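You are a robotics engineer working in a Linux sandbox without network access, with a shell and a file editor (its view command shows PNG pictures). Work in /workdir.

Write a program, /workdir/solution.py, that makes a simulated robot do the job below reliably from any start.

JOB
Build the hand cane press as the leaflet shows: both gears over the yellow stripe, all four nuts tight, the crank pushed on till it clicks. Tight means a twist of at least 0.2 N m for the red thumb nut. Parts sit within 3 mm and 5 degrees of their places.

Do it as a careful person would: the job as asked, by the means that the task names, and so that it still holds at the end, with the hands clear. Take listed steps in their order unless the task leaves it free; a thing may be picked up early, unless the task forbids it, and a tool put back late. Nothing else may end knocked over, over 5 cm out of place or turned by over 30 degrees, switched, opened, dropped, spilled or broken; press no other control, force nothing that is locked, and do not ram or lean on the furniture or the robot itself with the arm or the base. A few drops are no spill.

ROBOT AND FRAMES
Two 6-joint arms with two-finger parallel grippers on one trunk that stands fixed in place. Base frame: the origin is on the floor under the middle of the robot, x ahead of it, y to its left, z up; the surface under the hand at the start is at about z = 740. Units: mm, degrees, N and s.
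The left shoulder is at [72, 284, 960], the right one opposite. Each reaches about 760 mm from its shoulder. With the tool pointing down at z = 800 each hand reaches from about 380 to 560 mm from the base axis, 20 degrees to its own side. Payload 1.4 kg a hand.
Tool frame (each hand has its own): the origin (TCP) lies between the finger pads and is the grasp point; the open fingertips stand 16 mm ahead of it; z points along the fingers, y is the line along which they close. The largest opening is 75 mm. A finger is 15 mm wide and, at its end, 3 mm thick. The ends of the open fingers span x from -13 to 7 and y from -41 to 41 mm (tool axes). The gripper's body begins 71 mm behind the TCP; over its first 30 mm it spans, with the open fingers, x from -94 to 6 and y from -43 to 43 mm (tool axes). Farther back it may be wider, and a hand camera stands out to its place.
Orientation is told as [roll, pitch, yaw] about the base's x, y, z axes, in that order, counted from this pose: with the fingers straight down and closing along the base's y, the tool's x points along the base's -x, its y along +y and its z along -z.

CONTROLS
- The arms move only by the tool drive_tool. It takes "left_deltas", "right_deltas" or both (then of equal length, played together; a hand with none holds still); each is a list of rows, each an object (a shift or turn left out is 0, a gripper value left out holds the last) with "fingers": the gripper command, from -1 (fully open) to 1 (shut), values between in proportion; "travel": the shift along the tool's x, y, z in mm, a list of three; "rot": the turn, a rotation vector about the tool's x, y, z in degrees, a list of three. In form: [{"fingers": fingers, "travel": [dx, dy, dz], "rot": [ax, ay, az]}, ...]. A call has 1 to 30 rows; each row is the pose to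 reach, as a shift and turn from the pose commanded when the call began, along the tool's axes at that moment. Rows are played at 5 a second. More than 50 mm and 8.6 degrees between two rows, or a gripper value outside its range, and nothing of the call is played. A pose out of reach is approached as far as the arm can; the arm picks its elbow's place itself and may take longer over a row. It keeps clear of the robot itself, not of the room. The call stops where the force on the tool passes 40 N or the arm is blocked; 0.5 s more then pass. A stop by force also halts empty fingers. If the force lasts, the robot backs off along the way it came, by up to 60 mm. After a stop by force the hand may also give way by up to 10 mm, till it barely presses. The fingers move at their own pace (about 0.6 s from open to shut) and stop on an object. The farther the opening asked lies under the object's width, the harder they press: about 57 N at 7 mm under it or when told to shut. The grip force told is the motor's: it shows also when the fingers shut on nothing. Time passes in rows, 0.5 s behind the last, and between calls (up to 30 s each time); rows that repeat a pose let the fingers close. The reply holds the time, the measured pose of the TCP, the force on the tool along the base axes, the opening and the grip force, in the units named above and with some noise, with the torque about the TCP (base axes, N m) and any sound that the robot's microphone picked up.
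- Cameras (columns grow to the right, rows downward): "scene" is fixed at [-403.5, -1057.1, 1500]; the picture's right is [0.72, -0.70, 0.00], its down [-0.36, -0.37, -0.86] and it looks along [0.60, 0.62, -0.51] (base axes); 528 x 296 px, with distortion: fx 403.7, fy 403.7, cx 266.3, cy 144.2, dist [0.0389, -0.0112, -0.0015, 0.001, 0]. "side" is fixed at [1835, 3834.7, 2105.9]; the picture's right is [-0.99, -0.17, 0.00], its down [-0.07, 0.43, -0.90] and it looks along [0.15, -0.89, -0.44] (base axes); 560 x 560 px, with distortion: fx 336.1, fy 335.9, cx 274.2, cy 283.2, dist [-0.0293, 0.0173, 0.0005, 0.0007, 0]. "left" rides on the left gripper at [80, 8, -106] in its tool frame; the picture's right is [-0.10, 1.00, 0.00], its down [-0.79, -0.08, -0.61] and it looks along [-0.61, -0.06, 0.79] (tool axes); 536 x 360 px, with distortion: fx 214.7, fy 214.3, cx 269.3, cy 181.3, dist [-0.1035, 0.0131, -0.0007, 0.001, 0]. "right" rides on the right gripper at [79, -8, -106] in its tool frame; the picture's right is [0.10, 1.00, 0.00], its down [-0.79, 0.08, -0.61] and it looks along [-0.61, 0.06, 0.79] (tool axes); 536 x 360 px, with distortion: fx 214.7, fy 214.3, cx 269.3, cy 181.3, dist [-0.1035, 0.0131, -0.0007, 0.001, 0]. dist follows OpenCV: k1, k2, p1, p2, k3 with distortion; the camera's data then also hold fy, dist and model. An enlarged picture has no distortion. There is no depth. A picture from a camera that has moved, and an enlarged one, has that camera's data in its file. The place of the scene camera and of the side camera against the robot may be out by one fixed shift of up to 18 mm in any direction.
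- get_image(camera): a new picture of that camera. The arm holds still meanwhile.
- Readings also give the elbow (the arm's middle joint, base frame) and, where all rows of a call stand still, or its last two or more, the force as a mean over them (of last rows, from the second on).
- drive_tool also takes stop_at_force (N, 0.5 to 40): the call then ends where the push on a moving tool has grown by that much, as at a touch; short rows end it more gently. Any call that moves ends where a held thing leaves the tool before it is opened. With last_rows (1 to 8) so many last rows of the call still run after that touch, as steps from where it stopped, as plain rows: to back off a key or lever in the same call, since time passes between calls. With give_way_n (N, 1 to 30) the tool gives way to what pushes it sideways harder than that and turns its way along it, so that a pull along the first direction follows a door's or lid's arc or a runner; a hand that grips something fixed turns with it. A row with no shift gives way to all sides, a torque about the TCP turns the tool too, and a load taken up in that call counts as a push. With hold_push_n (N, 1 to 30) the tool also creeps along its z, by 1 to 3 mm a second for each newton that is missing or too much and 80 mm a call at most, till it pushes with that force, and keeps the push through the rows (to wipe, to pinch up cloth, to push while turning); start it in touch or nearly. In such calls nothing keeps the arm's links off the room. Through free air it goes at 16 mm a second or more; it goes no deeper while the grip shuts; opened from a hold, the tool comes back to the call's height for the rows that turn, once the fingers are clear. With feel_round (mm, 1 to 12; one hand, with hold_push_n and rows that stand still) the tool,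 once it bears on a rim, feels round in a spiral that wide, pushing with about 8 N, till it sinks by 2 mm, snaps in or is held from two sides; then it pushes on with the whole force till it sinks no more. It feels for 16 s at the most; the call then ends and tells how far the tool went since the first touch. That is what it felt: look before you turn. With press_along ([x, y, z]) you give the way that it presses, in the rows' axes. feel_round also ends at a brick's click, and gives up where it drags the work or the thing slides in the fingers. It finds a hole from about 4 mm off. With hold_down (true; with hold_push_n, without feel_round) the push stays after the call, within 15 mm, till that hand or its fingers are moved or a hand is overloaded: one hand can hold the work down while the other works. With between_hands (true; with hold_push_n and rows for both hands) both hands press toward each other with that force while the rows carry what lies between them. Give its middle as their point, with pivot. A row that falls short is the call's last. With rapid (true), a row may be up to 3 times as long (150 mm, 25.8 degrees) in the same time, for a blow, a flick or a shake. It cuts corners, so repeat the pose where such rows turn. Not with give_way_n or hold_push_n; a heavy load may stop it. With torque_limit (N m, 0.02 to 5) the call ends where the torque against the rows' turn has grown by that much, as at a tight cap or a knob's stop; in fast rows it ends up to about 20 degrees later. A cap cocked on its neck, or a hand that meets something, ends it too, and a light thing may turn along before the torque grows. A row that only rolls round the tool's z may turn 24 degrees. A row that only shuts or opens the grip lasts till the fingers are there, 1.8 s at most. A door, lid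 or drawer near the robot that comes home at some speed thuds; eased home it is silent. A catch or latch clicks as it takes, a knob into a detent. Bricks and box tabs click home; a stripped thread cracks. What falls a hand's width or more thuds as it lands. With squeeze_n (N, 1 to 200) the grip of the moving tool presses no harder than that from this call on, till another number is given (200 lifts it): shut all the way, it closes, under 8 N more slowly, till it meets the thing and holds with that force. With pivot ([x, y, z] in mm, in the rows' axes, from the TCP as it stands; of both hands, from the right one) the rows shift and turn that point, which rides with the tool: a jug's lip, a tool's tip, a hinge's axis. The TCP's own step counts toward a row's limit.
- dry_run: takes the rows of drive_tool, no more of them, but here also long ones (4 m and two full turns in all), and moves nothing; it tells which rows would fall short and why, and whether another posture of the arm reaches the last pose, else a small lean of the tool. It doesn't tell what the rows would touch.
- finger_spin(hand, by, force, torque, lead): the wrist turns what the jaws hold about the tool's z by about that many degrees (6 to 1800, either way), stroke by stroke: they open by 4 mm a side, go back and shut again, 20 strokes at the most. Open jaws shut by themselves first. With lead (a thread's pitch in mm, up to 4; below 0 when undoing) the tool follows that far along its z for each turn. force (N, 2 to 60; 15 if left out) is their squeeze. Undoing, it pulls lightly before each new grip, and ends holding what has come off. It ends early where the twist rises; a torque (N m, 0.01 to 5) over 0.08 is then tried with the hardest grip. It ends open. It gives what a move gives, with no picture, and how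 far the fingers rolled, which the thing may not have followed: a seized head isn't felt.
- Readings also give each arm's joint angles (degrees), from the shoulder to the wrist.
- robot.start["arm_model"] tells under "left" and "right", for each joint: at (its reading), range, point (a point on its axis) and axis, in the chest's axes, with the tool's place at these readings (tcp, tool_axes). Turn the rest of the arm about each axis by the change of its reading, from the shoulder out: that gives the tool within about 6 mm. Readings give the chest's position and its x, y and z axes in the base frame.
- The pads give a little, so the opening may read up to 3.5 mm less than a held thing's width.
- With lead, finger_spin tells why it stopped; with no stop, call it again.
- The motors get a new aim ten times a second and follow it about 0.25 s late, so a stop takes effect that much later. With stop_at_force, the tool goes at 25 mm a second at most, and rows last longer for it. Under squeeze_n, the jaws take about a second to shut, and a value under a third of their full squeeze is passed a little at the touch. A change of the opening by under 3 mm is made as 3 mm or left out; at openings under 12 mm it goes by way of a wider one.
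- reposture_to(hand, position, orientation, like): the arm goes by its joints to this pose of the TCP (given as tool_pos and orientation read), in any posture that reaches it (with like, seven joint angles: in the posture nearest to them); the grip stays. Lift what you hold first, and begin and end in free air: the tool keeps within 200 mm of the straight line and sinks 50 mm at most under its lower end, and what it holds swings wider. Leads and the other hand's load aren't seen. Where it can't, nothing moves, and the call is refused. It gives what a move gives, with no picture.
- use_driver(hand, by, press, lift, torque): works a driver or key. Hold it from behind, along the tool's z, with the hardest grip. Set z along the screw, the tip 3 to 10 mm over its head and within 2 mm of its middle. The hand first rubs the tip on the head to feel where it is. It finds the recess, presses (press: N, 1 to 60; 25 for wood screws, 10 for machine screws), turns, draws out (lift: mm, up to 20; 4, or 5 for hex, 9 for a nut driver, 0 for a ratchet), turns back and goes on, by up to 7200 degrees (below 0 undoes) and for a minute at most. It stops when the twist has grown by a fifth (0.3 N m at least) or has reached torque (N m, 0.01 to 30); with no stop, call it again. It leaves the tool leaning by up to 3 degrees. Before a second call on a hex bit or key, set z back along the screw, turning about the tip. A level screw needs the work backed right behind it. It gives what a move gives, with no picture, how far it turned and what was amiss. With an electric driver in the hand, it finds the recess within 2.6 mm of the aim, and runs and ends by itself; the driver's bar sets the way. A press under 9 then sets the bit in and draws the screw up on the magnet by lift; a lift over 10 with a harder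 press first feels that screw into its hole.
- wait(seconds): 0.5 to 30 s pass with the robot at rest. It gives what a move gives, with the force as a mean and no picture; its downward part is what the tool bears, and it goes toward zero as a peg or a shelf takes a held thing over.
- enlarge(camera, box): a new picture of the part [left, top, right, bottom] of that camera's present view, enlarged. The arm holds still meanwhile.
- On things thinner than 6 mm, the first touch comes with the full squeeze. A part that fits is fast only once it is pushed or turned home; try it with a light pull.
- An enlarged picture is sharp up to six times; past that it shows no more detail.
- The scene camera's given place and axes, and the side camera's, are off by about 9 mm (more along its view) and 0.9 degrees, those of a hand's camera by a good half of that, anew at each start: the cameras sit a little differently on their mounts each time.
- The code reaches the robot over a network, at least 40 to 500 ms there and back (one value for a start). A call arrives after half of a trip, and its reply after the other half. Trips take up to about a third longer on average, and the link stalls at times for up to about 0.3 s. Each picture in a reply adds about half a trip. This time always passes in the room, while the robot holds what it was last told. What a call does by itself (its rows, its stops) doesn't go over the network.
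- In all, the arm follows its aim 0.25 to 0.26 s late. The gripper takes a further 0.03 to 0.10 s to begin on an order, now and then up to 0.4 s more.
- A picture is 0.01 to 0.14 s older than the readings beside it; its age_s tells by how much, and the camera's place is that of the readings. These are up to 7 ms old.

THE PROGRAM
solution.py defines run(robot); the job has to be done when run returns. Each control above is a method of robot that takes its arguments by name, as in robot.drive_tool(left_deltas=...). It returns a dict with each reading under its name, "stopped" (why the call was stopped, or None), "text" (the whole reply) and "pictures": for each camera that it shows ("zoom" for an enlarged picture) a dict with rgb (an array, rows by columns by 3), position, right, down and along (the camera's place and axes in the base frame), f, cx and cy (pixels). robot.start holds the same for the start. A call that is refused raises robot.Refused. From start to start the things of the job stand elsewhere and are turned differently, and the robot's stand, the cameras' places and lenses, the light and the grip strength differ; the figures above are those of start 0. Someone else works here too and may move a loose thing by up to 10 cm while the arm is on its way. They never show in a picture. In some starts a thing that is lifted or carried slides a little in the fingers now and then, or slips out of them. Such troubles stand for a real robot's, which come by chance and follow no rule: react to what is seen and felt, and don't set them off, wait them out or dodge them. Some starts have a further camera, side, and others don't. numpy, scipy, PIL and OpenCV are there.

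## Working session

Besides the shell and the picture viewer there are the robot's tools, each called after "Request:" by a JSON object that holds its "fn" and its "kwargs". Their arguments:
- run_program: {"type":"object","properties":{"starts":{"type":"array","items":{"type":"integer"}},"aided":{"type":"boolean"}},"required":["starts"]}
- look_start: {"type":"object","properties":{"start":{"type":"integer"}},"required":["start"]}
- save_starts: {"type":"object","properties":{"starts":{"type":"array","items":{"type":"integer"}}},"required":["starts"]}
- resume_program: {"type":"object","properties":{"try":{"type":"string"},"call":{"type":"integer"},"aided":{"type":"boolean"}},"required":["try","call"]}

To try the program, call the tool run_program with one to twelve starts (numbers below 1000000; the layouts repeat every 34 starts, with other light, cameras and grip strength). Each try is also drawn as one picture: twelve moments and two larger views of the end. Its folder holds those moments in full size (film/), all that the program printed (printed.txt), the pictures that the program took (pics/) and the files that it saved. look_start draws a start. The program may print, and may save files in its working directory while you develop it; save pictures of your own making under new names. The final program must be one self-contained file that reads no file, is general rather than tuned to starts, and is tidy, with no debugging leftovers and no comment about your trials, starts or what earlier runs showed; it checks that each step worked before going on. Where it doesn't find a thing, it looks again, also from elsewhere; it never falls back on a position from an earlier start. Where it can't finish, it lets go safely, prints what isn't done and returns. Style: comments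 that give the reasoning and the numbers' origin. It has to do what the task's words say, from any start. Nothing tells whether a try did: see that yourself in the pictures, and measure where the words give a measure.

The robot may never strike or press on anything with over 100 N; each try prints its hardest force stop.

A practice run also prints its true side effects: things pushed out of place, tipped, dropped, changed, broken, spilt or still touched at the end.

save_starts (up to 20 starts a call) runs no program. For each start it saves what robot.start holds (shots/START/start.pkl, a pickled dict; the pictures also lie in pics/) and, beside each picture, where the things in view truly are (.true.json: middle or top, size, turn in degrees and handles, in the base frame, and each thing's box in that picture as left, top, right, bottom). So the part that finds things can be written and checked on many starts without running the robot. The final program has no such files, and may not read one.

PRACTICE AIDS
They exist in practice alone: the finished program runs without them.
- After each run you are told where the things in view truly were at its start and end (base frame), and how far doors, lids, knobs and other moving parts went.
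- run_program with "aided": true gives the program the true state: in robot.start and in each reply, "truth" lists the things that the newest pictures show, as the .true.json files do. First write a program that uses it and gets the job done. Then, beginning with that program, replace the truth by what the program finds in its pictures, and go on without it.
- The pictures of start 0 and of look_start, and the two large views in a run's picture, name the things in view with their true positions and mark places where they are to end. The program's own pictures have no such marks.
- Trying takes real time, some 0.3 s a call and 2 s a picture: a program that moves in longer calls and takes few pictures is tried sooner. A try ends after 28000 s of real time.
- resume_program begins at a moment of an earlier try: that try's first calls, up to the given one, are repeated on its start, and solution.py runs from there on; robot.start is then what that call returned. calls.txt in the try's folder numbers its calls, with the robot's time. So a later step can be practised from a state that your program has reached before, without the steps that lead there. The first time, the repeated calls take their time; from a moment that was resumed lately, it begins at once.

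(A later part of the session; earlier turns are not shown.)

```bash
cd /workdir; ls; ls src tools exp; wc -l src/*; cat src/00_head.py src/10_geom.py src/20_shape.py src/30_kin.py
```

```text
__pycache__
exp
pics
runs
shots
solution.py
src
start0
tools
view
exp:
base.py
e1.py
e2.py
e3.py
e4.py
e5.py

src:
00_head.py
10_geom.py
20_shape.py
30_kin.py
40_models.py
50_vision.py
60_hand.py
70_kinds.py
75_find.py
80_grips.py
85_plan.py

tools:
build.sh
dev.py
fr.py
kin.py
mont.py
partsP.py
plan_test.py
survey_test.py
truth.py
vis.py
    9 src/00_head.py
   86 src/10_geom.py
  142 src/20_shape.py
   94 src/30_kin.py
  102 src/40_models.py
  228 src/50_vision.py
  181 src/60_hand.py
   63 src/70_kinds.py
  212 src/75_find.py
  125 src/80_grips.py
  149 src/85_plan.py
 1391 total
import itertools

import cv2
import numpy as np
from scipy.spatial import ConvexHull
from scipy.spatial.transform import Rotation

cv2.setNumThreads(1)

# ----------------------------------------------------------------------------
# Rigid motions: 4 x 4 matrices, in mm and degrees
# ----------------------------------------------------------------------------
UP = np.array([0.0, 0.0, 1.0])


def pose(place=(0, 0, 0), axes=None):
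    T = np.eye(4)
    T[:3, 3] = place
    if axes is not None:
        T[:3, :3] = axes
    return T


def rot(axis, degrees):
    """Turn matrix about 'x', 'y' or 'z'; an array of angles gives a stack of them."""
    a = np.radians(degrees)
    k = 'xyz'.index(axis)
    i, j = (k + 1) % 3, (k + 2) % 3
    R = np.zeros(np.shape(a) + (3, 3))
    R[..., k, k] = 1
    R[..., i, i] = R[..., j, j] = np.cos(a)
    R[..., j, i] = np.sin(a)
    R[..., i, j] = -np.sin(a)
    return R


def turn(axis, degrees):
    return pose(axes=rot(axis, degrees))


def shift(x=0.0, y=0.0, z=0.0):
    return pose((x, y, z))


def from_rotvec(w):
    return cv2.Rodrigues(np.radians(np.asarray(w, float)))[0]


def rotvec(R):
    return Rotation.from_matrix(R).as_rotvec(degrees=True)


def inv(T):
    R = T[:3, :3].T
    return pose(-R @ T[:3, 3], R)


def apply(T, points):
    return np.asarray(points) @ T[:3, :3].T + T[:3, 3]


def norm(v):
    return np.sqrt(np.einsum('...i,...i', v, v))


def unit(v):
    return v / np.maximum(norm(v), 1e-9)[..., None]


def nudge(T, step):
    """T shifted by step[:3] and turned about its own origin by step[3:], both in outer axes."""
    return pose(T[:3, 3] + step[:3], from_rotvec(step[3:]) @ T[:3, :3])


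def gap(A, B):
    """The step that nudges A on to B."""
    return np.r_[B[:3, 3] - A[:3, 3], rotvec(B[:3, :3] @ A[:3, :3].T)]


def line(A, B, mm, degrees):
    """Poses from after A up to B, at most mm and degrees apart."""
    step = gap(A, B)
    n = int(max(1, np.ceil(norm(step[:3]) / mm), np.ceil(norm(step[3:]) / degrees)))
    return [nudge(A, step * k / n) for k in range(1, n + 1)]


def angle(a, b):
    return np.degrees(np.arccos(np.clip(np.sum(unit(a) * unit(b), axis=-1), -1, 1)))


def least_turn(a, b):
    """The smallest turn that takes direction a to direction b."""
    return from_rotvec(unit(np.cross(a, b)) * angle(a, b))


# ----------------------------------------------------------------------------
# Solid models: unions of convex pieces, with their edges and surface sampled
# ----------------------------------------------------------------------------
def box(x, y, z):
    return np.array(list(itertools.product(x, y, z)), float)


def prism(axis, span, outline):
    """A convex outline in the two other coordinates, drawn out along an axis."""
    k = 'xyz'.index(axis)
    return np.vstack([np.insert(np.array(outline, float), k, s, axis=1) for s in span])


def circle(radius, middle=(0, 0), sides=20):
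    a = np.arange(sides) * 2 * np.pi / sides
    return radius * np.c_[np.cos(a), np.sin(a)] + middle


def lathe(axis, profile, middle=(0, 0), sides=20):
    """A convex body of revolution; profile lists (place along the axis, radius)."""
    return np.vstack([prism(axis, [s], circle(r, middle, sides)) for s, r in profile])


def mirrored(pieces, axis):
    flip = np.where(np.arange(3) == 'xyz'.index(axis), -1, 1)
    return list(pieces) + [p * flip for p in pieces]


class Shape:
    """pieces: corner arrays of convex solids. marks: (closed outline, normal) drawn on a face.

    pitch is the distance between the sample points on edges; the surface gets one per 2 pitches.
    """

    def __init__(self, pieces, marks=(), pitch=2.0, shiny=False):
        self.pieces, self.corners = pieces, np.vstack(list(pieces) + [m for m, _ in marks])
        self.middle = (self.corners.min(0) + self.corners.max(0)) / 2
        self.radius = norm(self.corners - self.middle).max()
        planes, edges, faces, first = [], [], [], 0
        for piece in pieces:
            hull = ConvexHull(piece)
            n = hull.equations[:, :3]
            planes.append(np.unique(hull.equations.round(5) + 0.0, axis=0))
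            faces += [(piece[s], m) for s, m in zip(hull.simplices, n)]
            for i, (simplex, beside) in enumerate(zip(hull.simplices, hull.neighbors)):
                for k, j in enumerate(beside):
                    if j > i and n[i] @ n[j] < 0.9995:
                        edges.append([*(np.delete(simplex, k) + first), *n[i], *n[j]])
            first += len(piece)
        self.planes = np.vstack(planes).astype(np.float32)
        self.firsts = np.cumsum([0] + [len(p) for p in planes[:-1]])
        for outline, n in marks:
            edges += [[first + i, first + (i + 1) % len(outline), *n, *n] for i in range(len(outline))]
            first += len(outline)
        self._sample_edges(np.array(edges), pitch)
        self._sample_surface(faces, 2 * pitch)
        self.plain = np.ones(len(self.points), bool)      # edges that have the part's own colour
        self.probes = box(*zip(self.corners.min(0), self.corners.max(0)))
        self.shiny, self.views = shiny, {}

    def _sample_edges(self, edges, pitch):
        ends = edges[:, :2].astype(int)
        count = np.maximum(1, np.round(norm(np.diff(self.corners[ends], axis=1)[:, 0]) / pitch)).astype(int)
        which = np.repeat(np.arange(len(edges)), count)
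        part = np.concatenate([(np.arange(n) + 0.5) / n for n in count])[:, None]
        a, b = self.corners[ends[which, 0]], self.corners[ends[which, 1]]
        p, n1, n2 = a + part * (b - a), edges[which, 2:5], edges[which, 5:8]
        # Where two pieces join, an edge of one is no edge of the whole: there is matter beside it.
        out, side = unit(n1 + n2), unit(n1 - n2)
        free = np.ones(len(p), bool)
        for probe in (out, n1 + 0.6 * side, n2 - 0.6 * side):
            free &= self.distance(p + 0.3 * probe) > 0.02
        self.ends, self.part = ends[which][free], part[free]
        self.points, self.tangents, self.n1, self.n2 = p[free], unit(b - a)[free], n1[free], n2[free]
        bend = np.sum(self.n1 * self.n2, axis=1)
        # Facets of a round face meet at under 32 degrees and show only as its outline.
        self.sharp = (bend < 0.85) | (bend > 0.9999)

    def _sample_surface(self, faces, pitch):
        corners, normals = np.array([f for f, _ in faces]), np.array([n for _, n in faces])
        area = norm(np.cross(corners[:, 1] - corners[:, 0], corners[:, 2] - corners[:, 0])) / 2
        n = int(area.sum() / pitch ** 2) + 1
        which = np.searchsorted(np.cumsum(area), (np.arange(n) + 0.5) * area.sum() / n)
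        weights = np.random.default_rng(0).dirichlet([1, 1, 1], n)
        p = np.einsum('nk,nkj->nj', weights, corners[which])
        outer = self.distance(p + 0.3 * normals[which]) > 0.02
        self.skin, self.skin_normals = p[outer], normals[which][outer]

    def distance(self, points):
        """How far points are from the solid (negative inside); errs on the near side at corners."""
        d = np.asarray(points, np.float32) @ self.planes[:, :3].T + self.planes[:, 3]
        return np.maximum.reduceat(d, self.firsts, axis=-1).min(-1)

    def hides(self, points, eye, grown):
        """For each point, whether the solid, grown by so many mm, lies between it and the eye."""
        ray = points - eye
        along = np.clip(ray @ (self.middle - eye) / np.sum(ray * ray, axis=1), 0, 1)
        near = norm(eye + along[:, None] * ray - self.middle) < self.radius + abs(grown)
        hidden = np.zeros(len(points), bool)
        if near.any():
            at_point = points[near].astype(np.float32) @ self.planes[:, :3].T + (self.planes[:, 3] - grown)
            at_eye = (self.planes[:, :3] @ eye + self.planes[:, 3] - grown).astype(np.float32)
            with np.errstate(divide='ignore', invalid='ignore'):
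                t = at_point / (at_point - at_eye)
            enter = np.where(at_point > 0, np.where(at_eye > 0, 2, t), 0)
            leave = np.where((at_eye > 0) & (at_point <= 0), t, 1)
            hidden[near] = (np.maximum.reduceat(enter, self.firsts, axis=1)
                            < np.minimum.reduceat(leave, self.firsts, axis=1)).any(1)
        return hidden

    def seen_edges(self, eye, most=None):
        """Edge samples that an eye (in the shape's axes) sees, and which of them are outline."""
        view = unit(eye - self.points)
        f1, f2 = np.sum(view * self.n1, axis=1), np.sum(view * self.n2, axis=1)
        outline = (f1 > 0) != (f2 > 0)
        seen = np.flatnonzero(outline | (self.sharp & (f1 > 0.12) & (f2 > 0.12)))
        if most and len(seen) > 2 * most:
            seen = seen[np.linspace(0, len(seen) - 1, 2 * most).astype(int)]
        seen = seen[~self.hides(self.points[seen], eye, -0.05)]
        return seen, outline[seen]

    def seen_skin(self, eye, most):
        seen = np.flatnonzero(np.sum(unit(eye - self.skin) * self.skin_normals, axis=1) > 0.2)
        if len(seen) > most:
            seen = seen[np.linspace(0, len(seen) - 1, most).astype(int)]
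        return seen[~self.hides(self.skin[seen], eye, -0.05)]

    def coloured(self, skin, up):
        """Which surface samples show the part's own colour: the sides of a shiny part mirror the table."""
        return np.sum(self.skin_normals[skin] * up[..., None, :], axis=-1) > (0.5 if self.shiny else -2)

    def view(self, direction):
        """Even draws of the edge, outline and surface samples seen from about this direction."""
        key = tuple(np.round(unit(direction) * 4).astype(int))
        if key not in self.views:
            eye = self.middle + unit(np.array(key) + (0.03, 0.05, 0.07)) * (200 + 2 * self.radius)
            edges, outline = self.seen_edges(eye, 150)
            self.views[key] = [a[np.linspace(0, len(a) - 1, n).astype(int)] for a, n in
                               ((edges, 64), (edges[outline], 32), (self.seen_skin(eye, 80), 24))]
        return self.views[key]


# ----------------------------------------------------------------------------
# Arm kinematics. Lengths and ranges are those of robot.start['arm_model'].
# Joints: shoulder yaw, shoulder pitch, elbow, wrist pitch, wrist yaw, roll.
# ----------------------------------------------------------------------------
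SIDES = {'left': 1, 'right': -1}
SHOULDER_Z = 960.0
UPPER_ARM, FOREARM, FOREARM_BEND = 264.0, np.hypot(245, 60), np.arctan2(60, 245)
WRIST, HAND, TCP_OFF_AXIS = 74.0, 166.3, 44.1
TOOL_AXES = np.array([[0, 0, 1.0], [0, 1, 0], [-1, 0, 0]])
TOOL_DOWN = np.diag([-1.0, 1, -1])
LOWEST = np.array([-100.0, -60, 22, -88, -88, -118])      # the elbow is straight at 14 degrees
HIGHEST = np.array([100.0, 110, 160, 88, 88, 118])


def shoulder(side):
    return np.array([60.0, 300.0 * side, SHOULDER_Z])


def wrist_point(q):
    """Reach and height of the wrist's pitch joint, from the shoulder's pitch joint."""
    a = np.radians(q[..., 1])
    b = a + np.radians(q[..., 2]) - FOREARM_BEND
    return UPPER_ARM * np.sin(a) + FOREARM * np.sin(b), UPPER_ARM * np.cos(a) + FOREARM * np.cos(b)


def two_links(reach, height):
    """Shoulder pitch and elbow for a wrist point; out of reach the arm is straight."""
    cosine = (reach ** 2 + height ** 2 - UPPER_ARM ** 2 - FOREARM ** 2) / (2 * UPPER_ARM * FOREARM)
    e = np.arccos(np.clip(cosine, -1, 1))
    a = np.arctan2(reach, height) - np.arctan2(FOREARM * np.sin(e), UPPER_ARM + FOREARM * np.cos(e))
    return np.degrees(a), np.degrees(e + FOREARM_BEND)


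def forward(side, q):
    """Tool pose for joint angles; takes stacks too."""
    q = np.asarray(q, float)
    pitch = q[..., 1] + q[..., 2] + q[..., 3] - 90
    reach, height = wrist_point(q)
    reach, height = reach + 20 + WRIST * np.cos(np.radians(pitch)), height - WRIST * np.sin(np.radians(pitch))
    yaw = rot('z', q[..., 0])
    R = yaw @ rot('y', pitch) @ rot('z', -q[..., 4]) @ rot('x', q[..., 5]) @ TOOL_AXES
    T = np.zeros(q.shape[:-1] + (4, 4))
    T[..., :3, :3], T[..., 3, 3] = R, 1
    T[..., :3, 3] = (shoulder(side) + yaw[..., 0] * reach[..., None] + UP * height[..., None]
                     + HAND * R[..., 2] + TCP_OFF_AXIS * R[..., 0])
    return T


def joints(side, T):
    """Joint angles for a tool pose; takes stacks too. See slack() for whether they can be had."""
    R = T[..., :3, :3]
    w = T[..., :3, 3] - HAND * R[..., 2] - TCP_OFF_AXIS * R[..., 0] - shoulder(side)
    yaw = np.degrees(np.arctan2(w[..., 1], w[..., 0]))
    R = rot('z', -yaw) @ R
    swing = -np.degrees(np.arcsin(np.clip(R[..., 1, 2], -1, 1)))
    pitch = np.arctan2(-R[..., 2, 2], R[..., 0, 2])
    a, e = two_links(norm(w[..., :2]) - 20 - WRIST * np.cos(pitch), w[..., 2] + WRIST * np.sin(pitch))
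    pitch = np.degrees(pitch)
    M = rot('z', swing) @ rot('y', -pitch) @ R @ TOOL_AXES.T
    return np.stack([yaw, a, e, pitch - a - e + 90, swing, np.degrees(np.arctan2(M[..., 2, 1], M[..., 1, 1]))], -1)


def slack(q):
    """Degrees to the nearest joint limit; the elbow counts a third, as it swings fast near full reach."""
    room = np.minimum(q - LOWEST, HIGHEST - q)
    room[..., 2] /= 3
    return room.min(-1)


def sag(q):
    """How far the arm's weight bends the three pitch joints beyond their readings, in degrees.

    Each bends in step with the levers of what hangs on it; the rates come from sightings of a fixed thing.
    """
    elbow, wrist = UPPER_ARM * np.sin(np.radians(q[..., 1])), wrist_point(q)[0]
    pitch = np.radians(q[..., 1] + q[..., 2] + q[..., 3] - 90)
    hand = (WRIST + 56 * np.cos(np.radians(q[..., 4]))) * np.cos(pitch)
    bend = np.zeros_like(q)
    bend[..., 1], bend[..., 2] = (elbow + 2 * wrist + hand) / 1800, (2 * (wrist - elbow) + hand) / 1400
    bend[..., 3] = hand / 280
    return bend


def raised(q, height):
    """The posture with the wrist at least this high above the shoulder, drawn in if it must be."""
    reach, now = wrist_point(q)
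    if height <= now:
        return q
    out = q.copy()
    out[1:3] = two_links(min(reach, np.sqrt(495 ** 2 - height ** 2)), height)
    out[3] = np.clip(q[1:4].sum() - out[1:3].sum(), -80, 80)
    return out
```

```bash
cd /workdir; cat src/40_models.py src/50_vision.py
```

```text
# ----------------------------------------------------------------------------
# The kit. Sizes were measured in enlarged pictures of the parts.
# Press axes: origin under the middle of the base, x along the rollers to the
# crank, y away from the feed side, z up. Each part's axes are those of the
# press when it is in its place, with the origin in its middle.
# ----------------------------------------------------------------------------
TABLE_Z = 740.0
BOARD = 8.0           # thickness of the two boards that the parts lie on
CHEEK_X = 64.0        # middle of a cheek
STUD_Y, STUD_TOP, POST_TOP = 30.0, 181.5, 153.0
PIN_Y, PIN_TOP, PIER_TOP = -59.2, 103.7, 86.9
FLOOR_TOP, WALL_TOP = 14.4, 43.5


def face_circle(axis, place, radius, middle, facing):
    return prism(axis, [place], circle(radius, middle, 16)), np.eye(3)['xyz'.index(axis)] * facing


def frame_shape():
    x = (CHEEK_X - 7.7, CHEEK_X + 7.7)
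    post = prism('x', x, [(16.3, WALL_TOP), (41.7, WALL_TOP), (41.7, POST_TOP), (20.3, POST_TOP), (16.3, POST_TOP - 4)])
    stud = lathe('z', [(POST_TOP, 3.7), (STUD_TOP - 0.7, 3.7), (STUD_TOP, 3.2)], (CHEEK_X, STUD_Y), 16)
    pin = lathe('z', [(PIER_TOP, 3.7), (PIN_TOP - 3.9, 3.7), (PIN_TOP, 2)], (CHEEK_X, PIN_Y), 16)
    wall = prism('x', x, [(-71.9, FLOOR_TOP), (72.4, FLOOR_TOP), (57.8, WALL_TOP), (-71.9, WALL_TOP)])
    pier = box(x, (-71.9, -41.7), (WALL_TOP, PIER_TOP))
    gusset = prism('x', x, [(41.7, WALL_TOP), (57.8, WALL_TOP), (41.7, 88.9)])
    cheek = mirrored([post, stud], 'y') + [pin, wall, pier, gusset]
    rails = mirrored([box((-30.4, 30.4), (28.2, 34), (FLOOR_TOP, 16.8))], 'y')
    stripe = prism('z', [FLOOR_TOP], [(-96.2, -75), (-77.6, -75), (-77.6, 75), (-96.2, 75)])
    shape = Shape(mirrored(cheek, 'x') + rails + [box((-99.3, 99.3), (-77.5, 77.5), (2.3, FLOOR_TOP))], [(stripe, UP)], 3.0)
    x, y, z = shape.points.T
    shape.plain = (z < np.where(y < -50, PIER_TOP, POST_TOP) + 0.1) & (x > -75)      # not steel, not the stripe
    return shape


def block_shape(half, saddle_up, saddle_down):
    """A web between the posts with a flange on each face, and half-round saddles for the shafts."""
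    a = np.radians([0, 22.5, 45, 67.5, 90])
    ys, depths = [*(7.5 * np.sin(a)), 15.3], [*(7.5 * np.cos(a)), 0]
    slices = [prism('x', (-12.6, 12.6), [(ys[k], z) for k in (i, i + 1) for z in
                                        (half - saddle_up * depths[k], saddle_down * depths[k] - half)])
              for i in range(5)]
    return Shape(mirrored(slices + mirrored([box((8.7, 12.6), (15.3, 19.9), (-half, half))], 'x'), 'y'), pitch=1.0)


def bridge_shape():
    holes = [face_circle('z', 6.8 * s, 5, (0, STUD_Y * t), s) for s in (1, -1) for t in (1, -1)]
    return Shape([box((-11, 11), (-43.9, 43.9), (-6.8, 6.8))], holes, 1.5, shiny=True)


def nut_shape():
    """A red knurled body on a brass boss."""
    shape = Shape([lathe('z', [(-3.6, 12.7), (8, 12.7)], sides=24), lathe('z', [(-8, 6.5), (-3.6, 6.5)], sides=16)],
                  [face_circle('z', 8 * s, 4, (0, 0), s) for s in (1, -1)], 1.0)
    shape.plain = shape.points[:, 2] > -3.7
    return shape


def feed_shape():
    holes = [face_circle('z', z, 5, (CHEEK_X * t, 0), s) for s, z in ((1, -7.4), (-1, -12)) for t in (1, -1)]
    fins = mirrored([box((18.1, 23.8), (-15.3, 15.3), (-7.4, 11.3))], 'x')
    return Shape([box((-74, 74), (-15.3, 15.3), (-12, -7.4))] + fins, holes, 1.5)


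def pan_shape():
    def wall(low, high):
        return np.array([(*p, -13.3) for p in low] + [(*p, 13.3) for p in high])
    side = wall(itertools.product((-52.8, 52.8), (26.2, 27.3)), itertools.product((-54, 54), (27.3, 28.4)))
    end = wall(itertools.product((51.7, 52.8), (-27.3, 27.3)), itertools.product((52.9, 54), (-28.4, 28.4)))
    return Shape(mirrored([side], 'y') + mirrored([end], 'x') + [box((-52.8, 52.8), (-27.3, 27.3), (-13.3, -12))], pitch=1.5, shiny=True)


def strainer_shape():
    feet = mirrored(mirrored([box((38, 42), (14, 18), (-10.5, -3.5))], 'x'), 'y')
    return Shape([box((-49, 49), (-24, 24), (-3.5, -2)), box((-20, 20), (-1.5, 1.5), (-2, 10.6))] + feet, pitch=1.5)


def roller_shape(end):
    return Shape([lathe('x', [(-92, 26.5), (-80, 26.5)], sides=32), lathe('x', [(-50.2, 23), (50.2, 23)], sides=32),
                  lathe('x', [(-80, 6.8), (end - 1, 6.8), (end, 6)], sides=16)], [face_circle('x', -92, 7, (0, 0), -1)])


def crank_shape():
    """The origin is the mouth of the socket; the arm hangs down."""
    end = (0, -73.3)
    return Shape([lathe('x', [(0, 11.7), (1, 12.7), (23.3, 12.7), (24.3, 11.7)], sides=24),
                  box((1.6, 7.3), (-7.8, 7.8), (end[1], 0)), lathe('x', [(1.3, 10.2), (8.2, 10.2)], end),
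                  lathe('x', [(8.2, 7.8), (22, 10.2), (56.2, 10.2), (58.9, 6)], end)],
                 [face_circle('x', 0, 8.4, (0, 0), -1)], 1.5)


# One finger in tool axes, from its inner face: z, lowest x, highest x, thickness at these two, set-back.
FINGER = np.array([(13.3, -5.1, 6.1, 1.0, 2.5, 0), (3.7, -14.2, 6.2, 1.1, 4.2, 0), (-13.7, -28.4, 6.7, 5.5, 7.2, 0.7),
                   (-32.7, -44.1, 7.2, 12.1, 14.7, 1.8), (-50.7, -64.5, 6.3, 21.5, 23.4, 1.5), (-64.7, -95, 6.9, 25.6, 28, 0.9)])


def finger_pieces(opening):
    cuts = [np.array([(lo, back, z), (hi, back, z), (hi, t_hi, z), (lo, t_lo, z)]) + (0, opening / 2, 0)
            for z, lo, hi, t_lo, t_hi, back in FINGER]
    return [np.vstack(cuts[i:i + 2]) for i in range(len(cuts) - 1)]


# ----------------------------------------------------------------------------
# Pictures, and fitting a shape's edges to them
# ----------------------------------------------------------------------------
def ramp(value, zero, one):
    return np.clip((value - zero) / (one - zero), 0, 1)


# Each camera's gains are set so that the table top shows as TABLE_RGB. Colours are then told by
# x = log(red / green), y = log(green / blue) and brightness v; wood has x 0.1 to 0.4, y 0.25 to 0.65.
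TABLE_RGB = np.array([160.0, 117, 80])
COLOURS = {
    'green': lambda x, y, v: ramp(x, -0.1, -0.3) * ramp(y, 0.0, 0.15),
    'red': lambda x, y, v: ramp(x - 0.3 * y, 0.5, 0.75),
    'brass': lambda x, y, v: ramp(y, 0.62, 0.8) * ramp(x, 0.1, 0.2) * ramp(x, 1.0, 0.8),
    'yellow': lambda x, y, v: ramp(y, 0.62, 0.8) * ramp(x - 0.1 * y, 0.18, 0.08),
    'grey': lambda x, y, v: ramp(np.abs(y), 0.28, 0.16) * ramp(np.abs(x), 0.25, 0.15),
    'white': lambda x, y, v: COLOURS['grey'](x, y, v) * ramp(v, 80, 130),
    'dark': lambda x, y, v: ramp(v, 90, 65) * ramp(y, 0.75, 0.6) * ramp(np.abs(x - 0.2), 0.5, 0.35),
    'grey or dark': lambda x, y, v: np.maximum(COLOURS['grey'](x, y, v), COLOURS['dark'](x, y, v)),
    'green or red': lambda x, y, v: np.maximum(COLOURS['green'](x, y, v), COLOURS['red'](x, y, v)),
    'wood': lambda x, y, v: ramp(np.abs(y - 0.46), 0.28, 0.2) * ramp(np.abs(x - 0.27), 0.26, 0.2) * ramp(v, 55, 75),
    'board': lambda x, y, v: COLOURS['wood'](x, y, v) * ramp(y - 1.8 * x, -0.04, 0.04),
}


def camera_pose(data):
    u, _, v = np.linalg.svd(np.array([data['right'], data['down'], data['along']]).T)
    return pose(data['position'], u @ v)


def sample(image, u):
    u = u.astype(np.float32)
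    return cv2.remap(image, u[..., 0], u[..., 1], cv2.INTER_LINEAR, borderMode=cv2.BORDER_REPLICATE)


class Picture:
    """An enlarged (so undistorted) picture. camera: its best known pose; screens: what hides the view."""

    def __init__(self, data, camera, screens, gains):
        self.camera, self.eye, self.screens, self.gains = camera, camera[:3, 3], list(screens), gains
        self.f, self.middle = data['f'], np.array([data['cx'], data['cy']])
        self.rgb = cv2.GaussianBlur(data['rgb'].astype(np.float32), (0, 0), 0.9)
        self.size = np.array(self.rgb.shape[1::-1])
        self.gx = cv2.Sobel(self.rgb, cv2.CV_32F, 1, 0, ksize=3, scale=1 / 8)
        self.gy = cv2.Sobel(self.rgb, cv2.CV_32F, 0, 1, ksize=3, scale=1 / 8)
        self.maps = {}

    def project(self, points):
        X = (points - self.eye) @ self.camera[:3, :3]
        depth = np.maximum(X[..., 2], 1.0)
        return X[..., :2] / depth[..., None] * self.f + self.middle, depth

    def ray(self, u):
        x = (np.asarray(u) - self.middle) / self.f
        return np.concatenate([x, np.ones_like(x[..., :1])], -1) @ self.camera[:3, :3].T

    def on_level(self, u, z):
        ray = self.ray(u)
        return self.eye + ray * ((z - self.eye[2]) / np.minimum(ray[..., 2], -0.02))[..., None]

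    def inside(self, u, margin=2):
        return np.all((u >= margin) & (u <= self.size - 1 - margin), axis=-1)

    def shows(self, points, screens=()):
        u, depth = self.project(points)
        seen = self.inside(u) & (depth > 20)
        screens = [*self.screens, *screens]
        if screens and seen.any():
            # Only a screen whose ball comes near the bundle of rays needs the full test.
            middle = points[seen].mean(0)
            ray, balls = middle - self.eye, np.array([T[:3, :3] @ shape.middle + T[:3, 3] for shape, T, _ in screens])
            apart = norm(self.eye + np.clip((balls - self.eye) @ ray / (ray @ ray), 0, 1)[:, None] * ray - balls)
            for (shape, T, grown), room in zip(screens, apart - norm(points[seen] - middle).max()):
                if room < shape.radius + 3:
                    back = inv(T)
                    seen[seen] = ~shape.hides(apply(back, points[seen]), apply(back, self.eye), grown)
        return seen

    def colour(self, name):
        """How well each pixel suits a colour, from 0 to 1."""
        if name not in self.maps:
            r, g, b = (self.rgb * self.gains + 6).astype(np.float32).transpose(2, 0, 1)
            self.maps[name] = COLOURS[name](np.log(r / g), np.log(g / b), np.maximum(r, g))
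        return self.maps[name]

    def shrunk(self, image, scale):
        return cv2.resize(image, None, fx=scale, fy=scale, interpolation=cv2.INTER_AREA)

    def ridges(self, scale):
        """Edge strength in 8 directions, shrunk and smeared so that a rough guess still meets it."""
        if scale in self.maps:
            return self.maps[scale]
        fine = min(1.0, 3 * scale)
        rgb = self.shrunk(self.rgb, fine)
        gx, gy = [cv2.Sobel(rgb, cv2.CV_32F, *d, ksize=3, scale=1 / 8) / (rgb + 25) for d in ((1, 0), (0, 1))]
        xx, xy, yy = (gx * gx).sum(2), (gx * gy).sum(2), (gy * gy).sum(2)
        maps, size = [], self.shrunk(self.rgb, scale).shape[1::-1]
        for a in np.arange(8) * np.pi / 8:
            along = np.maximum(float(np.cos(a) ** 2) * xx + float(np.sin(2 * a)) * xy + float(np.sin(a) ** 2) * yy, 0)
            e = np.maximum(np.sqrt(along) - 1.5 * np.sqrt(np.maximum(xx + yy - along, 0)), 0)
            e = cv2.dilate((e / (e + 0.04)).astype(np.float32), np.ones((5, 5)))
            maps.append(cv2.resize(e, size, interpolation=cv2.INTER_AREA))
        return self.maps.setdefault(scale, np.array(maps))


class Edges:
    """A shape's edge samples that a picture should show, with the picture's edges near each."""

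    def __init__(self, picture, shape, T, reach, colour=None, screens=(), most=400):
        k, outline = shape.seen_edges(apply(inv(T), picture.eye), most)
        X = apply(T, shape.points[k])
        u, depth = picture.project(X)
        tangent = picture.project(X + 0.1 * shape.tangents[k] @ T[:3, :3].T)[0] - u
        keep = picture.shows(X, screens) & (norm(tangent) * depth / picture.f > 0.025)
        self.share = keep.mean() if len(k) else 0.0
        self.index, self.outline, self.X, self.u, depth, tangent = [a[keep] for a in (k, outline, X, u, depth, unit(tangent))]
        self.count = len(self.index)
        if not self.count:
            return
        n = np.c_[tangent[:, 1], -tangent[:, 0]]
        out = picture.project(self.X + 0.1 * (shape.n1 + shape.n2)[self.index] @ T[:3, :3].T)[0] - self.u
        self.n = n * np.where(np.sum(out * n, axis=1) < 0, -1, 1)[:, None]
        x = (self.u - picture.middle) / picture.f
        # Pixels along the normal for each mm and degree that the shape is nudged.
        J = (np.c_[self.n, -np.sum(self.n * x, axis=1)] * (picture.f / depth)[:, None]) @ picture.camera[:3, :3].T
        self.J = np.c_[J, np.radians(np.cross(self.X - T[:3, 3], J))]
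        self._search(picture, reach, None if shape.shiny else colour, shape.plain[self.index])

    def _search(self, picture, reach, colour, plain):
        steps = np.arange(-reach - 1, reach + 2)
        n = self.n[:, None].astype(np.float32)
        grid = self.u[:, None] + steps[:, None] * n
        gx, gy = sample(picture.gx, grid), sample(picture.gy, grid)
        along, across = gx * n[..., :1] + gy * n[..., 1:], gx * n[..., 1:] - gy * n[..., :1]
        # The place of an edge comes from the plain gradient, its weight from the contrast.
        size = norm(along)
        a, b, c = size[:, :-2], size[:, 1:-1], size[:, 2:]
        peak = (b >= a) & (b > c)
        offset = steps[1:-1] + np.where(peak, 0.5 * (a - c) / np.minimum(a - 2 * b + c, -1e-6), 0)
        level = sample(picture.rgb, grid) + 25
        e = np.maximum(norm(along / level) - 1.2 * norm(across / level) - 0.004, 0)[:, 1:-1] * peak
        weight = e / (e + 0.04)
        if colour:
            inner, outer = [sample(picture.colour(colour), grid[:, 1:-1] + s * n) for s in (-3, 3)]
            suits = np.where(self.outline[:, None], inner * (1 - 0.5 * outer), np.minimum(inner, outer))
            weight = weight * np.where(plain[:, None], 0.1 + 0.9 * suits, 1)
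        best = np.argsort(-weight, axis=1)[:, :4]
        self.offset, self.weight = np.take_along_axis(offset, best, 1), np.take_along_axis(weight, best, 1)

    def solve(self, widths, stiffness, pull):
        """The nudge that best lays the samples on edges, each choosing softly among its candidates."""
        step = np.zeros(6)
        for width in widths:
            p = self.weight * np.exp(-0.5 * ((self.offset - (self.J @ step)[:, None]) / width) ** 2)
            total = p.sum(1)
            self.met = total / (total + 0.1)
            self.aim = (p * self.offset).sum(1) / (total + 1e-9)
            self.trust = 0.2 * self.met / width ** 2      # neighbouring samples err alike: one in five counts
            self.information = (self.J.T * self.trust) @ self.J
            step = np.linalg.solve(self.information + stiffness, (self.J.T * self.trust) @ self.aim + stiffness @ pull)
        return step


def springs(mm, degrees, axes=None):
    """Stiffness of a belief about a pose that is good to so many mm and degrees along the given axes."""
    K = np.diag(1 / np.r_[np.broadcast_to(mm, 3), np.broadcast_to(degrees, 3)] ** 2.0)
    if axes is None:
        return K
    R = np.kron(np.eye(2), axes)
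    return R @ K @ R.T


def fit(picture, shape, T, stiffness, reaches, colour=None, screens=(), belief=None, most=400):
    """Refines pose T. Returns it with the share of its visible edges that were met, and those edges."""
    belief = T if belief is None else belief
    for reach in reaches:
        edges = Edges(picture, shape, T, reach, colour, screens, most)
        if edges.count < 20:
            return T, 0.0, edges
        T = nudge(T, edges.solve(np.geomspace(reach / 2, max(reach / 5, 0.9), 4), stiffness, gap(T, belief)))
    return T, edges.met.mean(), edges


def guesses(picture, shape, colour, poses, window, count, grain=0.1):
    """Slides each pose over the picture by up to window radii; returns the best few that differ.

    The score adds edges met and the part's colour inside its outline, less that colour just outside.
    """
    middles = poses[:, :3, :3] @ shape.middle + poses[:, :3, 3]
    radius = shape.radius * picture.f / np.median(picture.project(middles)[1])
    scale = min(1.0, 1.25 ** -round(np.log(grain * radius) / np.log(1.25)))      # in steps, so that the maps are shared
    half = int(np.ceil(window * radius * scale))
    tint = picture.shrunk(picture.colour(colour), scale)
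    maps = np.concatenate([picture.ridges(scale), tint[None]])
    maps = np.pad((maps * 255).astype(np.uint8), ((0, 0), (2 * half + 1,) * 2, (2 * half + 1,) * 2), constant_values=40)
    windows = np.lib.stride_tricks.sliding_window_view(maps, (2 * half + 1,) * 2, axis=(1, 2))

    def project(points):
        return (picture.project(points @ poses[:, :3, :3].transpose(0, 2, 1) + poses[:, None, :3, 3])[0] + 0.5) * scale - 0.5

    def mean(layer, u, counted=None):
        x, y = [np.clip(np.round(u[..., k]).astype(int) + half + 1, 0, windows.shape[2 - k] - 1) for k in (0, 1)]
        counted = np.ones(x.shape, bool) if counted is None else counted
        total = (windows[layer, y, x] * counted[..., None, None]).sum(1, dtype=np.uint16)
        return total / (255.0 * np.maximum(counted.sum(1), 1))[:, None, None]

    views = [shape.view(d) for d in np.einsum('nji,nj->ni', poses[:, :3, :3], picture.eye - middles)]
    edge, rim, skin = [np.array(a) for a in zip(*views)]
    u = project(shape.points[edge])
    t = project(shape.points[edge] + shape.tangents[edge]) - u
    score = mean(np.round(np.arctan2(-t[..., 0], t[..., 1]) * 8 / np.pi).astype(int) % 8, u)
    u = project(shape.points[rim])
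    out = unit(project(shape.points[rim] + shape.n1[rim] + shape.n2[rim]) - u)
    inner = mean(8, project(shape.skin[skin]), shape.coloured(skin, poses[:, 2, :3]))
    score += 0.4 * (inner + (inner if shape.shiny else mean(8, u - out)) - mean(8, u + 1.5 * out))
    score = score.reshape(len(poses), -1)
    found = []
    for i in np.argsort(-score.max(1))[:20 * count]:
        slid = np.array(np.divmod(score[i].argmax(), 2 * half + 1))[::-1] - half
        T = poses[i].copy()
        T[:3, 3] += picture.camera[:3, :2] @ slid * picture.project(middles[i])[1] / (scale * picture.f)
        if all(norm(apply(T, shape.probes) - apply(other, shape.probes)).max() > 0.3 * shape.radius for other in found):
            found.append(T)
        if len(found) == count:
            break
    return found
```

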